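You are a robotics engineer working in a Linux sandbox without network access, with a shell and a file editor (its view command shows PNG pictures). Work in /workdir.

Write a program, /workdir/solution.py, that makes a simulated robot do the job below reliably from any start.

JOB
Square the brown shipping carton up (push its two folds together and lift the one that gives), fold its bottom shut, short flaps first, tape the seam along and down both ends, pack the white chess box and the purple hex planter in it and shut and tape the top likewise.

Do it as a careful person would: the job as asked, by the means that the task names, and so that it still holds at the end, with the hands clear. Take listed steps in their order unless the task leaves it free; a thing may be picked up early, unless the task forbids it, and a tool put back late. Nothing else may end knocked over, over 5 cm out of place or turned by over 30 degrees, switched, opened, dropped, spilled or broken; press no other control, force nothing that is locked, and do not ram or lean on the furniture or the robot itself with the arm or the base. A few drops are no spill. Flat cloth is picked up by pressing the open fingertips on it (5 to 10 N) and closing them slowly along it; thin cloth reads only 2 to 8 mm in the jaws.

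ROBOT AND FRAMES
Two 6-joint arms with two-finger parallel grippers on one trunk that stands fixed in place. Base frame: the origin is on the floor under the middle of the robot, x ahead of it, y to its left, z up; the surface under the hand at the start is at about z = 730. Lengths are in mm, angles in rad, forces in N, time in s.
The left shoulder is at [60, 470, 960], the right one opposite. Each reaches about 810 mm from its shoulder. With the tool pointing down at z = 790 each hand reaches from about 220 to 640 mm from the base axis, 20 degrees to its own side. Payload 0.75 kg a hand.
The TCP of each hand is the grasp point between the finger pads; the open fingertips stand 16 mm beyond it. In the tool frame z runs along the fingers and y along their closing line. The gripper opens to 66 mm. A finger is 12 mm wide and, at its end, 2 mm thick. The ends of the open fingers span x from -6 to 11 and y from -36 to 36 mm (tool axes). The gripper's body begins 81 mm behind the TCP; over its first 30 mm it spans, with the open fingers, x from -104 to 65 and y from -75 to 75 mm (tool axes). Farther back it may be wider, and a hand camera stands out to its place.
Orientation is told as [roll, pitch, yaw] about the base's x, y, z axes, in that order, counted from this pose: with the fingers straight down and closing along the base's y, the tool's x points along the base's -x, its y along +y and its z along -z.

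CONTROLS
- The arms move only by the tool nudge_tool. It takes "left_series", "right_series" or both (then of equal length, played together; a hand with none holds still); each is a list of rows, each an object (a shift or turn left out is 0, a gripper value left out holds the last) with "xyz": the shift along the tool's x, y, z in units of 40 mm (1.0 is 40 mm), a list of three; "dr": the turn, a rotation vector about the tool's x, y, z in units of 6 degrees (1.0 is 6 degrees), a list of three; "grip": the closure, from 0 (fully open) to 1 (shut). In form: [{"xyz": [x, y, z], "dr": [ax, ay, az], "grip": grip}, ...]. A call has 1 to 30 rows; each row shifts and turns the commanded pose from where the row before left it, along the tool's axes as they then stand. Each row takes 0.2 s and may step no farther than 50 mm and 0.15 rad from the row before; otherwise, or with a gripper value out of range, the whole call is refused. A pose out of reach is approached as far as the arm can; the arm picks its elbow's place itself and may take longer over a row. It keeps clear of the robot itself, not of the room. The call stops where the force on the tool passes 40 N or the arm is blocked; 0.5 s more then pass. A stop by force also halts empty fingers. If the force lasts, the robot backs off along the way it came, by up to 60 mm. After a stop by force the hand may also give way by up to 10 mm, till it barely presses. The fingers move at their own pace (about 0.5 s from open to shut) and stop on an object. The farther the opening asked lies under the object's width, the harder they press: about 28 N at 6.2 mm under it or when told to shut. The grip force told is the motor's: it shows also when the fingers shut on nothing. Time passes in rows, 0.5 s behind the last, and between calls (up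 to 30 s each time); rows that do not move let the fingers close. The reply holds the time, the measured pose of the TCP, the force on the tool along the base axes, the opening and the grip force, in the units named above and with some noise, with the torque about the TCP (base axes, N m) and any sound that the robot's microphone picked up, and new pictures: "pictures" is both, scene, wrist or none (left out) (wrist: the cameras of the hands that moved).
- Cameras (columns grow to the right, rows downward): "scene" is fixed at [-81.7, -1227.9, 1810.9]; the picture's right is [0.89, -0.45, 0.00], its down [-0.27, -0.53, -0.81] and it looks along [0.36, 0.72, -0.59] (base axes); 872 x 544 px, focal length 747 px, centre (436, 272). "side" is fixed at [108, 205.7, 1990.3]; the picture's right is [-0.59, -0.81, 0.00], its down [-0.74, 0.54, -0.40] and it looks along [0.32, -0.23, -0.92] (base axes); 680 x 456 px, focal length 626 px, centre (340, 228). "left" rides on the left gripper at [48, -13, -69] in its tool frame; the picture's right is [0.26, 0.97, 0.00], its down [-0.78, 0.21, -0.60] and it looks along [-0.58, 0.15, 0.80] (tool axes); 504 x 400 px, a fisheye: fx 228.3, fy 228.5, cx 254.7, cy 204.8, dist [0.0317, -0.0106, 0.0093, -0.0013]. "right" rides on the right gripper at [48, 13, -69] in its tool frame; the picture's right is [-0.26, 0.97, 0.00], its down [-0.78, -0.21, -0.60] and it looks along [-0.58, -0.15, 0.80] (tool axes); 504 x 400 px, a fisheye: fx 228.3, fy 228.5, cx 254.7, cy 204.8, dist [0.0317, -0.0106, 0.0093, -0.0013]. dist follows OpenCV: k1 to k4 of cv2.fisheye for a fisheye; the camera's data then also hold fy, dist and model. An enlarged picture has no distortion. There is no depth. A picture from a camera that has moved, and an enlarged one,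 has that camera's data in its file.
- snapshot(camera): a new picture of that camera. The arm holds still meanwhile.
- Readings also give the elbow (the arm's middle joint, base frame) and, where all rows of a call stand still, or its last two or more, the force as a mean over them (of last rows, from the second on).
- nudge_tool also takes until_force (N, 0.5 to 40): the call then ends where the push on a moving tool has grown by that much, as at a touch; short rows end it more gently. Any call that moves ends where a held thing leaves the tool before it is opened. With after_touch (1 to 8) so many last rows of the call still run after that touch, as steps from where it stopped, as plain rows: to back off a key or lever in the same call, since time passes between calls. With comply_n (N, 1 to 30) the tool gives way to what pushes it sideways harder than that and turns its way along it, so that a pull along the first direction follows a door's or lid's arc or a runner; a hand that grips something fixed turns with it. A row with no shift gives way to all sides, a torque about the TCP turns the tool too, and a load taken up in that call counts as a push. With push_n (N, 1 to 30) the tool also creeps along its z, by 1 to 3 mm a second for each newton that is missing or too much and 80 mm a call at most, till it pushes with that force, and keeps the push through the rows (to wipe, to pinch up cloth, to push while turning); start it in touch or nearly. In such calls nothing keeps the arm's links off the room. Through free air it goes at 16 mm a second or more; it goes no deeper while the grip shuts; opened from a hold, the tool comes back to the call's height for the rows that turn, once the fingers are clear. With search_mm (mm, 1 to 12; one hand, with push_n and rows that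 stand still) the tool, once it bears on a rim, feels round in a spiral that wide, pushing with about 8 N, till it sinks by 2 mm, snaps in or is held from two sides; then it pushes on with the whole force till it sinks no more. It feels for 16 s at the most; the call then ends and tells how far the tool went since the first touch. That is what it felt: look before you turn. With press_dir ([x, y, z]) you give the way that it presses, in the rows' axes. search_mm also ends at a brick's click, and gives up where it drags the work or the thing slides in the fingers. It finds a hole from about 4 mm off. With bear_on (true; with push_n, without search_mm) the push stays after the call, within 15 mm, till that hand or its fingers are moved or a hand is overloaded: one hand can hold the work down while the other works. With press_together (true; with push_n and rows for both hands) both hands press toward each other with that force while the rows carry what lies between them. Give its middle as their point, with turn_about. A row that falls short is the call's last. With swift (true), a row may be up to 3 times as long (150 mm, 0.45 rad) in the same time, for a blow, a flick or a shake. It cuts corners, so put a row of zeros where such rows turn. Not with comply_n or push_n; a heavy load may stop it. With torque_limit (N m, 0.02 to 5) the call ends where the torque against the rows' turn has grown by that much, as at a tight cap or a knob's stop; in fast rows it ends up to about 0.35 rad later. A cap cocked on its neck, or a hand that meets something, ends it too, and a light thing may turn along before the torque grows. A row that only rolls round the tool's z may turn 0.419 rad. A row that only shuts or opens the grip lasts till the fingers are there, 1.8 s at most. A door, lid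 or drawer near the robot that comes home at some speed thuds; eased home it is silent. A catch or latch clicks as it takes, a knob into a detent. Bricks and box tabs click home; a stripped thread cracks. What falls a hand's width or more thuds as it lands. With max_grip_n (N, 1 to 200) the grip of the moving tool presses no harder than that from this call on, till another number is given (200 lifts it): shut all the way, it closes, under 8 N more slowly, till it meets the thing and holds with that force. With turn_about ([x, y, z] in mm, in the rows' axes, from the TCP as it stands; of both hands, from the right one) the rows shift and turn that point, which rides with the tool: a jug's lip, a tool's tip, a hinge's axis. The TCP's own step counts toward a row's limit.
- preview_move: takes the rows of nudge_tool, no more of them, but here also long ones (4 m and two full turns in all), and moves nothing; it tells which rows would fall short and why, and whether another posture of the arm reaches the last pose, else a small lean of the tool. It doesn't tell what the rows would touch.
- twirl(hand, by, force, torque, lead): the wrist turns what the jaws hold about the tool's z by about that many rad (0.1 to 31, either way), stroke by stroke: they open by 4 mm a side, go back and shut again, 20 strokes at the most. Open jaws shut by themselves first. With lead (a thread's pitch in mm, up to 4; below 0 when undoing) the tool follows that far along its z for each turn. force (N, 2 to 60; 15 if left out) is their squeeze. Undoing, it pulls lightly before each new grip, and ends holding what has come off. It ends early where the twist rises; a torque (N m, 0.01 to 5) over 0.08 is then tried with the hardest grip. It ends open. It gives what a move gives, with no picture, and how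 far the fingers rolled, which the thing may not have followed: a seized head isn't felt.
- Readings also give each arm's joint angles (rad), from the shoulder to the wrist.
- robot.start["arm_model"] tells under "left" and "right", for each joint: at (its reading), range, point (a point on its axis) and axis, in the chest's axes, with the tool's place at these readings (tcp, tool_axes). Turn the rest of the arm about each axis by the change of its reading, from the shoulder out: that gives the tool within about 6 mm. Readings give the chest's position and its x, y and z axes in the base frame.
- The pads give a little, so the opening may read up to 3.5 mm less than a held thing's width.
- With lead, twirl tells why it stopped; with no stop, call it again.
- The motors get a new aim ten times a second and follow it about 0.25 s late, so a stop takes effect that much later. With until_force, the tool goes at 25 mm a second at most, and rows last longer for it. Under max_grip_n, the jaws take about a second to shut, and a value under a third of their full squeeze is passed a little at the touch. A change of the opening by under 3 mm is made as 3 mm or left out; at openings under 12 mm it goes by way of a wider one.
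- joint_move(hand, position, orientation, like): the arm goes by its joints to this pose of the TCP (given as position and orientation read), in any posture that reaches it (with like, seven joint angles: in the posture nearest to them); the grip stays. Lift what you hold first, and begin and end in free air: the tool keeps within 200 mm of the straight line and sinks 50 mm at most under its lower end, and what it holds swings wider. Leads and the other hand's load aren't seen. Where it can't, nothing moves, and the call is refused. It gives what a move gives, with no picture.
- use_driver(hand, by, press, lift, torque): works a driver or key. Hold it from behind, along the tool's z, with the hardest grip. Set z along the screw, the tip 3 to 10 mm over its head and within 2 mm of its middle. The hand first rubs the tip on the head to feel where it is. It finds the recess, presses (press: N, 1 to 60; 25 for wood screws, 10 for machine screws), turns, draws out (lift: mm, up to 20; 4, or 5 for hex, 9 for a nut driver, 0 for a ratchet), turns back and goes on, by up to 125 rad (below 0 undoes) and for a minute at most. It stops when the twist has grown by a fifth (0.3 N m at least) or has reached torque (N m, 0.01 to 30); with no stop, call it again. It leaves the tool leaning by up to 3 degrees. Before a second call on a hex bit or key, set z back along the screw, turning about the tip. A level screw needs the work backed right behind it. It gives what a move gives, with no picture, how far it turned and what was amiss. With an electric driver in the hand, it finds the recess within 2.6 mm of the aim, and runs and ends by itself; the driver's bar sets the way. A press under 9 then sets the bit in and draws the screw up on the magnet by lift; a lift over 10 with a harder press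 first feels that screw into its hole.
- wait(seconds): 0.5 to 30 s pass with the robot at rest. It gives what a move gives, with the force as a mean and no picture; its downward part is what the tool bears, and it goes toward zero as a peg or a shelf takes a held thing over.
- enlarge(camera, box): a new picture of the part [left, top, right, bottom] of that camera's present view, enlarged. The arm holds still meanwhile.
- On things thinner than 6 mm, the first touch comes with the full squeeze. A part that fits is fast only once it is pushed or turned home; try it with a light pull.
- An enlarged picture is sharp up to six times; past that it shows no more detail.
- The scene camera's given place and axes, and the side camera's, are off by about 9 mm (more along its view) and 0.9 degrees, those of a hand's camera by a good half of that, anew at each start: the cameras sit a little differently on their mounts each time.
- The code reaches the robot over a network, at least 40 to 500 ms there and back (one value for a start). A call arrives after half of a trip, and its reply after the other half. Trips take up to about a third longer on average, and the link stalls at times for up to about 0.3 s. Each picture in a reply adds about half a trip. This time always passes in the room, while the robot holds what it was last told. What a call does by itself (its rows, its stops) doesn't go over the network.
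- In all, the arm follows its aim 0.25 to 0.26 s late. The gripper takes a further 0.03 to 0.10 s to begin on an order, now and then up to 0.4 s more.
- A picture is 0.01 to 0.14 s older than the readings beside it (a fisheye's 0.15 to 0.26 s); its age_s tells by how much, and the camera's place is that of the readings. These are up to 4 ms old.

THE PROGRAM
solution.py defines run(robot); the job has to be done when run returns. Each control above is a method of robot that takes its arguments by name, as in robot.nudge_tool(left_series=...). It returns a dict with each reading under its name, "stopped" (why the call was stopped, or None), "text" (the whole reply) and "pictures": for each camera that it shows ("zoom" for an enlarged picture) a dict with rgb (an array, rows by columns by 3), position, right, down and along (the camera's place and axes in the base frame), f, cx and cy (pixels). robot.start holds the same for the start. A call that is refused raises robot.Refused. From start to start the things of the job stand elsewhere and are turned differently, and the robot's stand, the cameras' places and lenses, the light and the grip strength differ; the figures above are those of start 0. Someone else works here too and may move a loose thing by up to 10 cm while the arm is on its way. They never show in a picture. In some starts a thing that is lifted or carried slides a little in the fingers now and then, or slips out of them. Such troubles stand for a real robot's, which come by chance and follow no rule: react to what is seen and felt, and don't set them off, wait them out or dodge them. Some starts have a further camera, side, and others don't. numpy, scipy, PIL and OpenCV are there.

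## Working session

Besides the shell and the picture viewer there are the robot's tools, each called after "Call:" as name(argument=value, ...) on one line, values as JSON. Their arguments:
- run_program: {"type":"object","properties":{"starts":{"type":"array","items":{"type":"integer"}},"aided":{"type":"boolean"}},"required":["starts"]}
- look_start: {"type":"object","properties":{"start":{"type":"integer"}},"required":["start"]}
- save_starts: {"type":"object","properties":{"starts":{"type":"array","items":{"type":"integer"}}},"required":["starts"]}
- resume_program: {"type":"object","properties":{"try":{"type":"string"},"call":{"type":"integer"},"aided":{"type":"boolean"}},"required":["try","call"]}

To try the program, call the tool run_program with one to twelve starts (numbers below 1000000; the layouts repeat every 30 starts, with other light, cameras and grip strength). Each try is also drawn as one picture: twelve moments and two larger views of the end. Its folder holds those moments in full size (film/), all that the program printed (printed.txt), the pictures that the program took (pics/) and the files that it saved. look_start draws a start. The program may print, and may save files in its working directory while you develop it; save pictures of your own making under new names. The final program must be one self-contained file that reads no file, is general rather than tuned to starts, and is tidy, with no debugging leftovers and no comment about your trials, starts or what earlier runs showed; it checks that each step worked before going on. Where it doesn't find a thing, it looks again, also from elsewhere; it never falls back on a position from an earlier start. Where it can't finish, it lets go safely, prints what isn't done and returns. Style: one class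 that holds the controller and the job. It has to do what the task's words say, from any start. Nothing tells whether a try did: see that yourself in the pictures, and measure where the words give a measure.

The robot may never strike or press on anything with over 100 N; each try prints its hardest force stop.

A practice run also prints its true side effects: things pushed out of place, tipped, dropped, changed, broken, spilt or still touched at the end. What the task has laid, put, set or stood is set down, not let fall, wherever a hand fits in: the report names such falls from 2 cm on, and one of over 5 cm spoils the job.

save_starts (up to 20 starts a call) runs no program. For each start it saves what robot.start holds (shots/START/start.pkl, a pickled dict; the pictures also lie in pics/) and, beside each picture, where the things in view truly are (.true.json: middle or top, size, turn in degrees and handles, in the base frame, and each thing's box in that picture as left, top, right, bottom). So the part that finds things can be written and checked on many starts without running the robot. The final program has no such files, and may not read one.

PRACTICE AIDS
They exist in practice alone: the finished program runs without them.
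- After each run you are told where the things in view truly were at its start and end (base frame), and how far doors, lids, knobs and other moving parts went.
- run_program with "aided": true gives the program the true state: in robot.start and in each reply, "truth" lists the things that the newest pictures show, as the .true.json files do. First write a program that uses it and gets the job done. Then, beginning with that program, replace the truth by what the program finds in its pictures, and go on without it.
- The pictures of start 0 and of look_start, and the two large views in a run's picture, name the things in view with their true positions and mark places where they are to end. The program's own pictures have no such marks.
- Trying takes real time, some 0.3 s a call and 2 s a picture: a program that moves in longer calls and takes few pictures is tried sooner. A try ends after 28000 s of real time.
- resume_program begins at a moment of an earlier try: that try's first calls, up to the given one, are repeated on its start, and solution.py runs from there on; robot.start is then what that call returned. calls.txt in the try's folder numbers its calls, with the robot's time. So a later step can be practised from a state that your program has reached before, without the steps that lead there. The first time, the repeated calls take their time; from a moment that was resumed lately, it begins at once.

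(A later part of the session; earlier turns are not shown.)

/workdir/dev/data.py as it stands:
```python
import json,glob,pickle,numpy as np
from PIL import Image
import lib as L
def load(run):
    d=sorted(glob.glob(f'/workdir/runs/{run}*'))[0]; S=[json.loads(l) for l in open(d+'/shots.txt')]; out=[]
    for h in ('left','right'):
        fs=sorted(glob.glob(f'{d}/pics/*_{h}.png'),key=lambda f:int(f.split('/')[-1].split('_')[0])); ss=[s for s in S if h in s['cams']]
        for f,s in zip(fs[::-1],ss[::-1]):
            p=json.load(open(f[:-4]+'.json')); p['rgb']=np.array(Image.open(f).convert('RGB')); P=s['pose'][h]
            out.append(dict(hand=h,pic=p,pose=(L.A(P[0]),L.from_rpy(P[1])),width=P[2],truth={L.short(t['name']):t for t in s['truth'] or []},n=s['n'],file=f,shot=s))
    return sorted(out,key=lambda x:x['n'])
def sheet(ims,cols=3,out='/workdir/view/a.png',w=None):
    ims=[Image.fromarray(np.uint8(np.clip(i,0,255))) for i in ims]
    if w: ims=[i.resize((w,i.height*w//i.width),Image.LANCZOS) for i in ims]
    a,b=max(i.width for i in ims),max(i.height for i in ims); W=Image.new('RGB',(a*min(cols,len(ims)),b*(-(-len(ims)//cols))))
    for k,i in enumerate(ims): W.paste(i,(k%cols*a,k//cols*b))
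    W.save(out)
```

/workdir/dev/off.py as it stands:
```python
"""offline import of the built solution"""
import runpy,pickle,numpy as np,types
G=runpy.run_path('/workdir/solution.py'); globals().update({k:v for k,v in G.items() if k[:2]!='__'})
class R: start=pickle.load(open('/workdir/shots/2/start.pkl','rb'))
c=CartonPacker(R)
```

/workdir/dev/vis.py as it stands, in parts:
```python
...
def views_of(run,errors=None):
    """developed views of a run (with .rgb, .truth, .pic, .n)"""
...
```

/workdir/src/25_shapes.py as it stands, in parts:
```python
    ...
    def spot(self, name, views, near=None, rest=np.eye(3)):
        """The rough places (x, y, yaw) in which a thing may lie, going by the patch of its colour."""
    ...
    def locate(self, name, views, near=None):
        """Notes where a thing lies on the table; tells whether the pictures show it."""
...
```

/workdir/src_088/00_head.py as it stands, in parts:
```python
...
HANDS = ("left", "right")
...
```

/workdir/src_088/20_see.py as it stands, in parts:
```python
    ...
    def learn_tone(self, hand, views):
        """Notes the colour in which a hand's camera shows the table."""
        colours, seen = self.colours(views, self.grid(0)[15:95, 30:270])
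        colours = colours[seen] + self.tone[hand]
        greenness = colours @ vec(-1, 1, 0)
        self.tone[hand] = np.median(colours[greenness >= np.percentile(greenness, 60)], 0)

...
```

```bash
cd /workdir; for s in 7 21; do echo "--- $s"; sed -n '/==== back/,$p' runs/090_start$s/log.txt | sed 's/ u([-0-9,]*) v([-0-9,]*)//' | cut -c1-170; done; echo --- 15; sed 's/ B\[[-0?]* [-0?]* [-0?]* [-0?]*\]//; s/ T\[[-0-2?]* [-0-2?]* [-0-2?]* [-0-2?]*\]//' runs/090_start15/log.txt | cut -c1-200 | tail -42
```

```text
--- 7
[253 t=535.4] ==== back (real 388)
[253 t=535] ## first gun(769,-518,759) yaw-4 tilt0
  locate tape  True at(810,-511) err(2,2) -1
ace, grip: [(0, self.lifting(place, grip))])
  File "solution.py", line 959, in take
    above, way, *later = self.choose(hand, plans, (name, "table"))
  File "solution.py", line 210, in choose
    raise Unfinished(f"the {hand} hand has no posture for the next move")
RuntimeError: the right hand has no posture for the next move
   carton 0.78/305 at(348,-127,851) az-43 w88 (102,92,45,88)(0,0,0,0) err(0,1,0) 0.4 true w87 B[95 94 46 39] T[0 -0 1 -1]
[256 t=543.7] end (real 394)
--- 21
[245 t=421.0] ==== back (real 319)
[245 t=421] ## first gun(597,-594,759) yaw-23 tilt0
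  locate tape  True at(629,-602) err(-2,0) -1
  locate tape  True at(629,-603) err(-2,0) -0
  gun 0.79/56 p(-89,-27,17) tilt47 err(-3,0,2) rot(-1,1,0) lag(9,-7,19)
    heard: thud t=451.9
SLIP tape gun [ 504.1  -447.95 1014.9 ] 453.2
[265 t=453] ## dropped w0 gun(557,-347,779) yaw-153 tilt90
[265 t=453.2] ==== drop (real 348)
  locate tape  False
  locate tape  True at(508,-341) err(-18,32) -1
  locate tape  True at(509,-341) err(-18,32) -2
[283 t=479] ## hanging w54 gun(556,-346,915) yaw-152 tilt91
[286 t=488] ## laid w54 gun(502,-589,780) yaw-167 tilt46
  locate tape  False
  locate tape  True at(455,-566) err(-3,-2) -1
  locate tape  True at(455,-565) err(-3,-1) -1
  locate tape  True at(455,-565) err(-3,-1) -1
  gun 0.80/68 p(-88,-27,22) tilt51 err(2,1,5) rot(1,0,-1) lag(2,0,-1)
  locate tape  True at(635,-605) err(-1,0) -0
[319 t=545] ## restored w66 gun(603,-597,759) yaw-23 tilt0
  carton 0.95/387 at(336,-142,851) az-43 w87 (102,89,39,42)(0,0,0,0) err(0,2,-1) 0.1 true w87 B[92 89 40 43] T[0 -0 2 0]
  locate tape  True at(635,-605) err(-2,0) -0
  locate tape  True at(634,-606) err(-2,-1) -0
  gun 0.83/70 p(-81,-27,21) tilt50 err(-3,1,6) rot(0,1,0) lag(3,1,15)
SLIP tape gun [ 520.43 -450.62  962.58] 593.9
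[345 t=594] ## dropped w0 gun(593,-412,817) yaw-16 tilt90
[345 t=593.9] ==== drop (real 471)
  locate tape  False
  locate tape  False
  locate tape  False
  locate tape  False
85, in run
    try: test(s)
  File "solution.py", line 2039, in test
    c.restore_gun(); c.probe('restored')
  File "solution.py", line 1471, in restore_gun
    self.find("tape gun", "right")
  File "solution.py", line 816, in find
    raise Unfinished(f"the {name} isn't to be seen")
RuntimeError: the tape gun isn't to be seen
   carton 0.95/387 at(336,-142,851) az-43 w87 (102,89,39,42)(0,0,0,0) err(0,2,-1) 0.1 true w87 B[92 89 40 43] T[0 -0 2 0]
[390 t=686.2] end (real 535)
--- 15
  locate chess True at(277,148) err(-10,0) 0
  locate plant True at(460,86) err(-10,0) 0
  locate tape  True at(688,-465) err(-6,4) 1
offset [-7.39  1.1   0.  ]
  locate plant True at(460,86) err(-3,-1) -0
  locate plant True at(516,195) err(-3,0) -1
  locate chess True at(277,149) err(-2,0) -0
  locate chess True at(289,198) err(-2,0) 0
  carton 1.00/159 at(436,-145,736) az-94 w2 (0,0,0,0)(0,0,0,0) err(0,0,-1) 0.1 true w2
  carton 0.98/150 at(420,-158,736) az-94 w2 (0,0,0,0)(0,0,0,0) err(1,0,0) 0.1 true w2
[95 t=172.8] pushed -4.0 z6.5 w2 c(428,-146,736) u(-9,-100,-1) v(100,-9,0) |l p(440,38,744) lag(-3,-2,-1) w0 |r p(415,-294,764) lag(-2,0,-2) w66
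[101 t=180.2] pushed -2.6 z7.0 w2 c(427,-144,736) u(-10,-99,-1) v(99,-10,0) |l p(443,39,744) lag(-6,-3,-1) w0 |r p(417,-293,765) lag(-4,-2,-2) w66
[107 t=187.6] pushed -1.6 z7.4 w2 c(430,-144,736) u(-9,-100,-1) v(100,-9,0) |l p(443,39,745) lag(-6,-3,-2) w0 |r p(413,-292,765) lag(0,0,-1) w66
[109 t=192.1] lifted -1.5 w2 c(433,-139,771) u(-8,-98,20) v(100,-8,0) |l p(444,40,744) lag(-7,-4,-1) w0 |r p(418,-285,834) lag(-4,7,-1) w66
[116 t=201.6] pushed -1.6 z9.9 w2 c(431,-145,736) u(-8,-100,-1) v(100,-8,0) |l p(443,38,744) lag(-7,-2,0) w0 |r p(420,-294,768) lag(-7,-1,-3) w66
[121 t=208.2] pushed -3.4 z6.4 w2 c(431,-145,736) u(-9,-100,-1) v(100,-9,0) |l p(444,38,744) lag(-7,-2,-1) w0 |r p(416,-293,764) lag(-3,-1,-2) w66
[123 t=212.6] lifted -1.3 w2 c(434,-138,771) u(-7,-98,20) v(100,-8,0) |l p(445,41,745) lag(-9,-5,-1) w0 |r p(421,-283,833) lag(-7,4,-2) w66
[130 t=222.1] pushed -3.4 z6.8 w2 B[-0 ? 1 -0] c(428,-147,736) u(-9,-100,0) v(100,-9,0) |l p(440,36,744) lag(-4,1,-1) w0 |r p(415,-296,764) lag(-3,-2,-2) w66
[135 t=228.6] pushed -1.5 z8.7 w2 B[-0 ? 1 -0] c(430,-146,736) u(-9,-100,-1) v(100,-9,0) |l p(442,38,744) lag(-5,-2,-1) w0 |r p(414,-294,766) lag(-2,-2,-2) w66
[137 t=233.1] lifted 0.9 w20 B[-0 ? 1 -0] c(432,-137,771) u(-8,-99,7) v(100,-8,0) |l p(443,39,745) lag(-7,-3,-2) w0 |r p(420,-284,835) lag(-6,5,-1) w66
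[144 t=242.9] pushed -1.5 z11.8 w9 B[-0 ? 1 -0] c(430,-145,745) u(-9,-100,0) v(100,-9,-1) |l p(442,37,745) lag(-6,0,-2) w0 |r p(416,-288,770) lag(-3,-7,-6) w66
[150 t=250.1] pushed -3.8 z2.3 w9 B[-0 ? 1 -0] c(427,-147,745) u(-9,-100,0) v(100,-9,0) |l p(441,35,745) lag(-4,1,-1) w0 |r p(410,-284,760) lag(3,-12,2) w66
[156 t=257.5] pushed 0.5 z14.0 w9 B[-0 ? 1 -0] c(427,-146,746) u(-9,-100,0) v(100,-9,-1) |l p(441,35,744) lag(-4,1,-1) w0 |r p(418,-290,772) lag(-5,-8,-6) w66
[158 t=261.8] lifted 20.1 w21 B[-0 ? 1 -0] c(430,-137,788) u(-8,-98,17) v(100,-9,0) |l p(441,35,743) lag(-5,1,0) w0 |r p(414,-261,838) lag(0,-21,-6) w66
[162 t=269.7] pressed w2 c(441,-98,859) u(-2,-71,70) v(100,-5,-2) |l p(442,35,744) lag(-6,0,-1) w0 |r p(446,-174,919) lag(-25,13,-29) w66
[164 t=273.1] left off w2 c(441,-88,857) u(-3,-72,69) v(100,-7,-3) |l p(448,206,870) lag(1,0,3) w0 |r p(445,-165,917) lag(-24,4,-27) w66
    STOP t=276.3 stopped in row 10 (right hand): the force on the tool passed its limit at 40 N (the readings are from after th
[169 t=280.2] over w2 B[-1 ? 1 -0] c(443,-13,865) u(-12,-66,74) v(99,-15,2) |l p(446,205,871) lag(0,0,0) w0 |r p(439,-87,932) lag(-1,1,0) w66
    STOP t=287.6 stopped in row 7 (right hand): the force on the tool passed its limit at 40 N (the readings are from after the
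[175 t=291.4] released w2 B[-5 ? 6 -1] c(445,29,870) u(-20,-65,73) v(98,-17,12) |l p(447,205,871) lag(0,0,0) w0 |r p(434,-43,939) lag(0,0,0) w66
d_up,c.fold_flaps): step()
  File "solution.py", line 1237, in square
    self.see_carton("right", [vec(-1, -0.2, 0.8), vec(-0.2, -0.6, 1)], angles=(self.carton.angle, 60, 30), angle=15)
  File "solution.py", line 1144, in see_carton
    raise Unfinished("the carton isn't as expected")
RuntimeError: the carton isn't as expected
   carton 0.15/101 at(411,-70,782) az-89 w44 (0,0,0,0)(0,0,0,0) err(6,-57,42) -122.8 true w5 B[-69 ? 26 -23]
[190 t=322.5] end (real 295)
```

View /workdir/runs/090_start15/film.png

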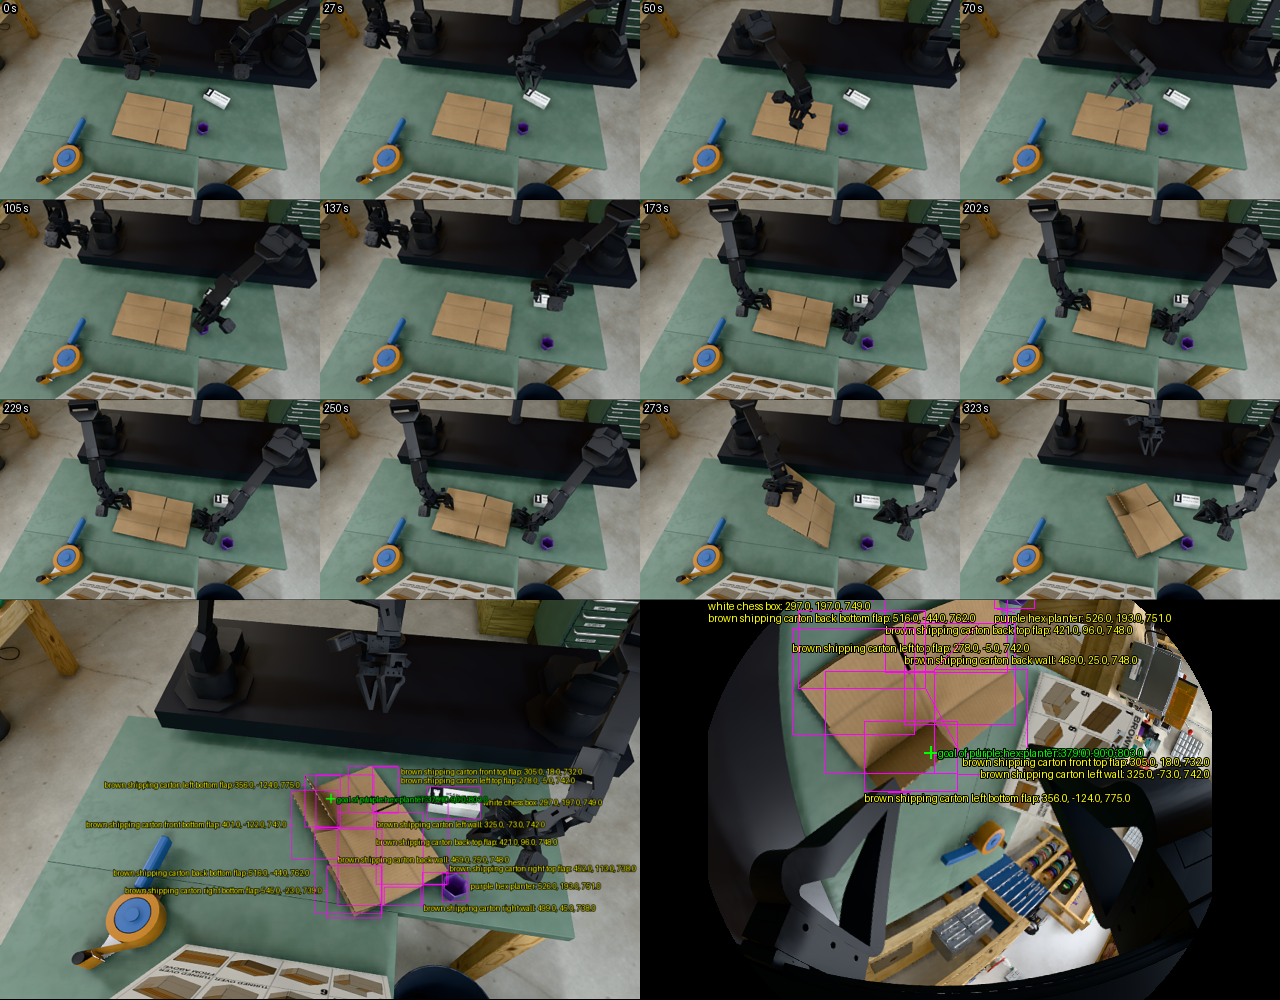

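```bash
cd /workdir; python3 - <<'E'
import glob,re
for d in sorted(glob.glob('runs/08[3-9]_start*')+glob.glob('runs/09*_start*')):
    try: L=open(d+'/log.txt').read().split('\n')
    except: continue
    out=[];last=None
    for l in L:
        if m:=re.search(r'pushed (-?[\d.]+) z(-?[\d.]+) w(\d+).*\|l p\((.*?)\) lag\((.*?)\).*\|r p\((.*?)\) lag\((.*?)\)',l): last=m
        if m:=re.search(r'lifted (-?[\d.]+) w(\d+).* u\((-?\d+),(-?\d+),(-?\d+)\)',l):
            out.append(f"z{last[2]} w{last[3]} lz{last[4].split(',')[2]} -> {m[1]} w{m[2]} t{m[5]}")
    if out: print(d[5:].replace('_start','/'),' | '.join(out))
E
```

```text
086/0 z9.2 w2 lz745 -> 12.3 w33 t0
086/11 z8.9 w2 lz745 -> 13.1 w33 t0
086/19 z8.5 w2 lz743 -> 12.0 w33 t0
086/29 z11.3 w2 lz743 -> -0.6 w2 t19 | z9.7 w2 lz744 -> 14.2 w35 t0
087/0 z8.3 w2 lz744 -> 14.2 w33 t0
087/1 z10.5 w2 lz744 -> 12.4 w32 t0
087/11 z8.9 w2 lz744 -> 11.0 w31 t2
087/13 z10.4 w2 lz744 -> -0.5 w2 t20 | z7.1 w2 lz744 -> -0.8 w2 t20 | z10.3 w2 lz744 -> 12.6 w34 t0
087/19 z8.4 w2 lz742 -> 12.0 w33 t0
087/22 z16.7 w2 lz744 -> -25.8 w2 t0 | z7.2 w2 lz744 -> -0.4 w2 t20 | z9.3 w2 lz744 -> 12.1 w34 t0
087/3 z10.0 w2 lz743 -> 0.3 w2 t19 | z6.1 w2 lz742 -> -0.3 w2 t20 | z10.5 w2 lz742 -> 0.4 w2 t20 | z9.0 w2 lz742 -> 14.5 w34 t0
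087/5 z10.4 w2 lz743 -> 12.1 w32 t0
087/7 z7.4 w2 lz743 -> 0.3 w2 t20 | z8.2 w2 lz744 -> 12.5 w31 t0
087/9 z8.4 w2 lz744 -> 12.0 w33 t0
088/0 z16.2 w2 lz745 -> -12.4 w2 t0 | z3.7 w2 lz745 -> 2.1 w2 t22 | z10.2 w2 lz745 -> 14.1 w35 t0
088/10 z11.5 w2 lz743 -> 10.8 w32 t0
088/11 z8.1 w2 lz744 -> -0.7 w3 t20 | z7.1 w2 lz744 -> 0.1 w2 t20 | z9.8 w2 lz744 -> 10.8 w33 t0
088/12 z8.7 w2 lz743 -> 13.1 w33 t0
088/13 z9.7 w2 lz743 -> 11.8 w33 t0
088/14 z7.3 w2 lz743 -> 10.9 w32 t0
088/22 z9.4 w2 lz744 -> 12.3 w33 t0
088/4 z9.4 w2 lz744 -> 11.8 w33 t0
088/6 z9.9 w2 lz743 -> 11.3 w32 t0
088/7 z8.6 w2 lz742 -> 13.6 w33 t0
088/8 z8.4 w2 lz743 -> 12.9 w33 t0
088/9 z8.3 w2 lz743 -> 15.1 w34 t0
089/11 z9.4 w2 lz744 -> 12.2 w33 t0
089/13 z7.9 w2 lz744 -> 13.0 w33 t0
089/15 z12.0 w2 lz744 -> -0.7 w2 t20 | z7.3 w2 lz745 -> -0.5 w2 t20 | z10.1 w2 lz745 -> -1.0 w2 t20 | z9.3 w2 lz745 -> 11.0 w34 t0
089/21 z8.8 w2 lz745 -> 14.0 w33 t0
089/4 z15.8 w2 lz743 -> -10.0 w2 t0 | z6.3 w2 lz742 -> -0.2 w2 t20 | z8.3 w2 lz743 -> 13.4 w34 t0
089/7 z7.4 w2 lz743 -> -0.6 w2 t20 | z6.6 w2 lz743 -> -0.5 w2 t20 | z9.9 w2 lz743 -> 14.0 w34 t0
090/11 z1.3 w2 lz744 -> 25.9 w2 t30 | z6.5 w2 lz745 -> -0.7 w2 t20 | z10.6 w3 lz744 -> 12.6 w33 t0
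090/13 z9.0 w2 lz745 -> 14.3 w34 t0
090/15 z7.4 w2 lz745 -> -1.5 w2 t20 | z6.4 w2 lz744 -> -1.3 w2 t20 | z8.7 w2 lz744 -> 0.9 w20 t7 | z14.0 w9 lz744 -> 20.1 w21 t17
090/21 z8.8 w2 lz744 -> 12.2 w32 t0
090/4 z17.1 w2 lz743 -> -8.2 w2 t0 | z9.6 w2 lz743 -> -0.6 w2 t19 | z10.0 w2 lz742 -> -0.6 w2 t19 | z9.0 w2 lz742 -> 15.2 w36 t-1
090/7 z12.0 w2 lz743 -> 11.3 w32 t0
```

```bash
cd /workdir; cat dev/vis.py; cat tools/mont.py | head -30; ls runs/090_start13/pics | tail -32 | grep png | tr '\n' ' '; ls runs/090_start13/pics | wc -l; grep -h "\] pressed" runs/08[789]*/log.txt | sed 's/.*|r//' | sort | awk '{print $2}' | tr '\n' ' '
```

```text
exec(open('/workdir/dev/off.py').read())
import sys; sys.path.insert(0,'/workdir/dev')
from data import load,sheet
import lib as L
np.set_printoptions(precision=2, suppress=True, linewidth=200)
def readcam(p): return vec(p['position']),Rotation.from_matrix(np.column_stack([p[k] for k in ('right','down','along')])).as_matrix()
def truecarton(t):
    p,u,v,w,th=L.true_box(t)
    return Carton(p,np.column_stack([u,v,w]),th,vec([[t.get(k+' '+e,{'now':0})['now'] for k in ('left','right','front','back')] for e in ('bottom','top')]))
def overlay(rgb,view,cam,parts,k=2,reach=3):
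    im=cv2.resize(np.uint8(rgb),None,fx=k,fy=k,interpolation=cv2.INTER_CUBIC); r=c.match(view,cam,parts,reach)
    for p,o,t,i in zip(r.pixel,r.offset,r.trust,r.inner):
        col=((0,255,255) if i else (0,0,255)) if t>.2 and abs(o)<1.5 else ((255,255,0) if i else (255,0,0))
        cv2.circle(im,tuple(int(a) for a in ((p+.5)*k-.5)*8),10,col,-1,cv2.LINE_AA,3)
    return im
TRUTH=pickle.load(open('/workdir/dev/truths.pkl','rb'))
def views_of(run,errors=None):
    """developed views of a run (with .rgb, .truth, .pic, .n)"""
    out=[]
    for d in load(run):
        h=d['hand']; sh=d['shot']; q=vec(sh['q'][h]) if 'q' in sh else c.joints(h,*d['pose'])
        c.reading[h+'_joint angles']=np.insert(q,2,0); c.reading[h+'_width']=d['width']
        if errors or 'errors' in sh: c.errors={k:vec(v) for k,v in (errors or sh['errors']).items()}
        v=c.develop(h,d['pic']); v.rgb=d['pic']['rgb']; v.truth=d['truth']; v.pic=d['pic']; v.n=d['n']; v.shot=sh; out.append(v)
    return out
#!/usr/bin/env python3
"""mont.py RUN [pattern ...] [-c cols] [-w cellwidth]: montage of a run's pictures -> view/a.png"""
import sys, glob, os, re
from PIL import Image, ImageDraw
a=sys.argv[1:]; cols=3; w=480; out='view/a.png'; pats=[]; lo=-1; hi=1e9
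while a:
    x=a.pop(0)
    if x=='-c': cols=int(a.pop(0))
    elif x=='-w': w=int(a.pop(0))
    elif x=='-o': out=a.pop(0)
    elif x=='-r': lo=int(a.pop(0)); hi=int(a.pop(0))
    else: pats.append(x)
run=pats.pop(0)
d=sorted(glob.glob('/workdir/runs/*'))[-1] if run=='L' else sorted(glob.glob(f'/workdir/runs/{run}*'))[0]
fs=[]
for p in pats or ['']:
    fs+=sorted(glob.glob(f'{d}/{p}') if '/' in p else glob.glob(f'{d}/pics/*{p}*.png'))
def num(f):
    m=re.match(r'\d+',os.path.basename(f)); return int(m.group()) if m else 0
fs=[f for f in fs if lo<=num(f)<=hi]
ims=[Image.open(f).convert('RGB') for f in fs]
ims=[i.resize((w,int(i.height*w/i.width)),Image.LANCZOS) for i in ims]
h=max(i.height for i in ims); rows=(len(ims)+cols-1)//cols
W=Image.new('RGB',(w*min(cols,len(ims)),h*rows))
for j,(f,i) in enumerate(zip(fs,ims)):
    ImageDraw.Draw(i).text((3,2),os.path.basename(f)[:-4],fill=(255,255,0))
    W.paste(i,((j%cols)*w,(j//cols)*h))
W.save('/workdir/'+out); print(d,len(fs),W.size)
366_right.png 372_scene.png 375_right.png 378_right.png 381_right.png 385_left.png 388_left.png 392_left.png 395_left.png 398_left.png 401_left.png 405_right.png 409_right.png 412_right.png 415_right.png 418_right.png 190
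lag(-1,5,-1) lag(-2,4,-2) lag(-2,8,-2) lag(-3,8,-1) lag(-1,7,-2) lag(1,6,-1) lag(-1,8,-1) lag(-2,7,-1) lag(-3,8,-2) lag(-1,4,-1) lag(-5,7,-1) lag(-2,6,-2) lag(-4,5,-2) lag(-3,9,-1) lag(-5,7,-1) lag(-4,6,-2) lag(-4,9,-1) lag(-2,6,-2) lag(-5,7,-2) lag(-6,2,-2) lag(-6,4,-2) lag(-11,7,-1) lag(-9,3,-2) lag(-6,7,-2) lag(-7,5,-2) lag(-6,6,-2) lag(-8,0,-3) lag(-8,6,-2) 
```

View /workdir/runs/090_start13/film.png

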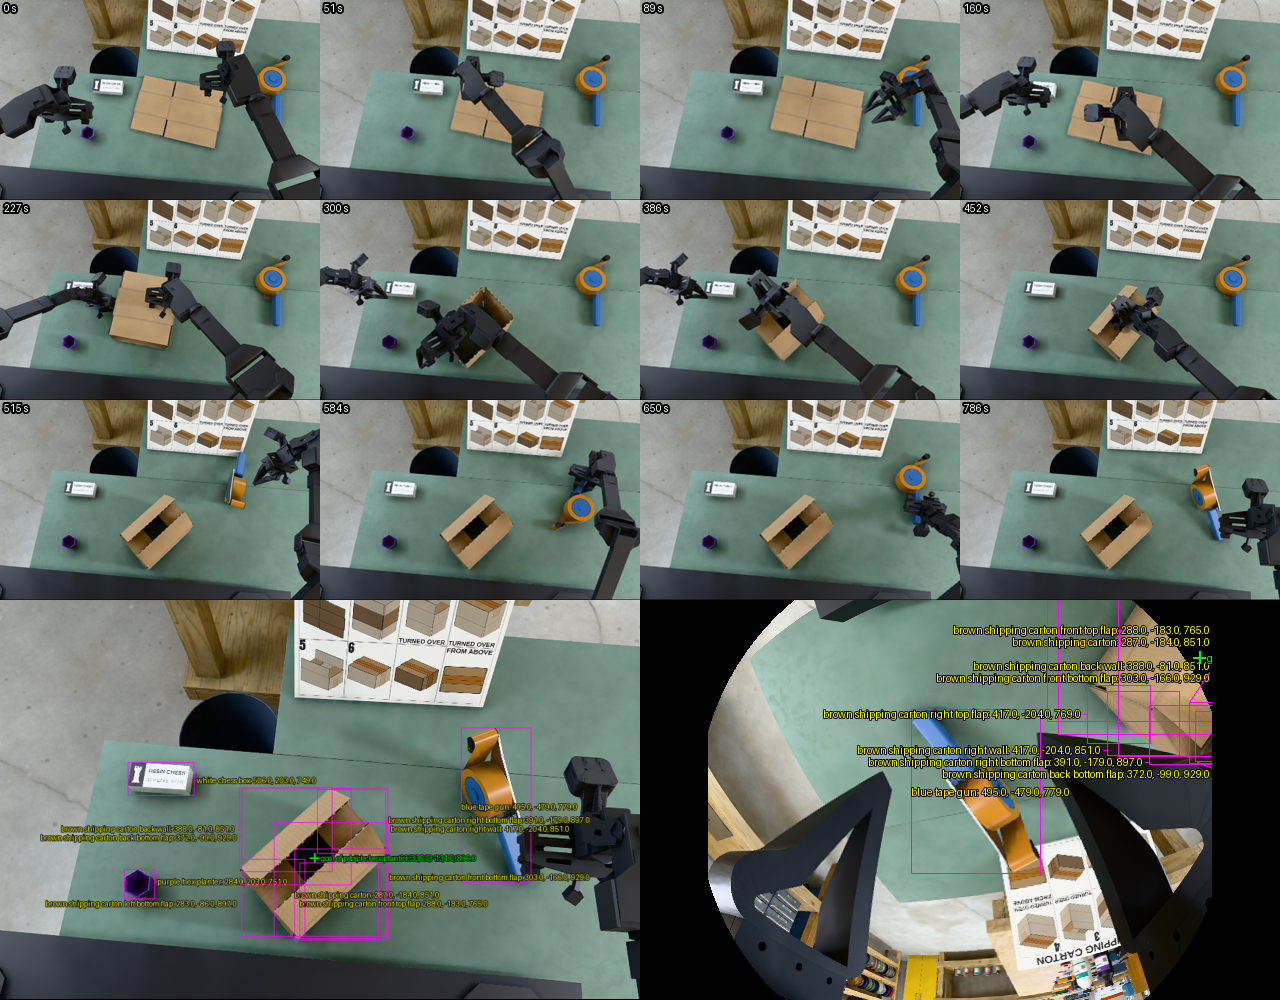

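```bash
cd /workdir; tools/build >/dev/null; cat > /tmp/l1.py <<'E'
exec(open('/workdir/dev/vis.py').read())
for run,n0 in (('090_start13',333),('090_start21',345)):
    V=[v for v in views_of(run)]
    for h in HANDS: c.tone[h]=np.zeros(3); c.learn_tone(h,[v for v in V if v.hand==h][:7])
    V=[v for v in V if v.n>n0]
    print(run,[(v.n,v.hand[0],[ (tuple(int(a) for a in t['centre']),int(t['yaw']),int(t.get('tilt',0))) for t in (v.truth or []) if 'gun' in t['name']]) for v in V])
    c.fallen={'tape gun'}; c.things={}; c.places={}
    for vs in (V[:1],V[:2],V[:3],V[3:]):
        for rest in c.RESTS['tape gun'][1:2]: print('  spots',[tuple(s.round()) for s in c.spot('tape gun',vs,None,rest)])
        c.places={}
        ok=c.locate('tape gun',vs); print(ok, c.places.get('tape gun'))
    ims=[cv2.resize(np.uint8(v.rgb),None,fx=.8,fy=.8) for v in V[:3]+V[-5:]]
    cv2.imwrite(f'/workdir/view/{run[-2:]}.png',np.vstack([np.hstack(ims[:4]),np.hstack(ims[4:8])])[...,::-1])
E
python3 /tmp/l1.py 2>&1 | sed 's/np.float64//g' | cut -c1-900
```

```text
Traceback (most recent call last):
  File "/tmp/l1.py", line 6, in <module>
    print(run,[(v.n,v.hand[0],[ (tuple(int(a) for a in t['centre']),int(t['yaw']),int(t.get('tilt',0))) for t in (v.truth or []) if 'gun' in t['name']]) for v in V])
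                                                                                                                                             ~^^^^^^^^
TypeError: string indices must be integers, not 'str'
```

View /workdir/view/13.png

```text
The path /workdir/view/13.png does not exist. Please provide a valid path.
```

```bash
cd /workdir; sed -i "s/for t in (v.truth or \[\]) if 'gun' in t\['name'\]/for k,t in (v.truth or {}).items() if 'gun' in k/" /tmp/l1.py; python3 /tmp/l1.py 2>&1 | sed 's/np.float64//g' | cut -c1-1100
```

```text
090_start13 [(336, 'r', [((590, -400, 817), -2, 90)]), (339, 'r', [((590, -400, 817), -2, 90)]), (342, 'r', [((600, -421, 817), 17, 90)]), (346, 'l', [((600, -421, 817), 17, 90)]), (349, 'l', []), (352, 'l', [((600, -421, 817), 17, 90)]), (355, 'l', [((600, -421, 817), 17, 90)]), (358, 'l', [((600, -421, 817), 17, 90)]), (361, 'l', [((600, -421, 817), 17, 90)]), (365, 'r', [((600, -421, 817), 17, 90)]), (368, 'r', []), (371, 'r', [((600, -421, 817), 17, 90)]), (374, 'r', [((600, -421, 817), 17, 90)]), (377, 'r', [((495, -479, 779), 27, 90)])]
  spots [((847.0), (-323.0), (35.0)), ((601.0), (-397.0), (215.0))]
False None
  spots [((823.0), (-223.0), (70.0)), ((665.0), (-425.0), (250.0))]
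False None
  spots [((801.0), (-187.0), (80.0)), ((679.0), (-413.0), (260.0))]
False None
  spots []
False None
090_start21 [(348, 'r', [((611, -449, 818), -6, 90)]), (351, 'r', [((614, -444, 817), -13, 90)]), (354, 'r', [((614, -444, 817), -13, 90)]), (358, 'l', [((614, -444, 817), -13, 90)]), (361, 'l', []), (364, 'l', [((614, -444, 817), -13, 90)]), (367, 'l', [((614, -444, 817), -13, 90)]), (370, 'l', [((614, -444, 817), -13, 90)]), (373, 'l', [((614, -444, 817), -13, 90)]), (377, 'r', []), (380, 'r', []), (383, 'r', [((614, -444, 817), -13, 90)]), (386, 'r', [((614, -444, 817), -13, 90)]), (389, 'r', [((497, -416, 779), -14, 90)])]
  spots []
False None
  spots [((697.0), (-443.0), (80.0)), ((575.0), (-669.0), (260.0))]
False None
  spots []
False None
  spots []
False None
```

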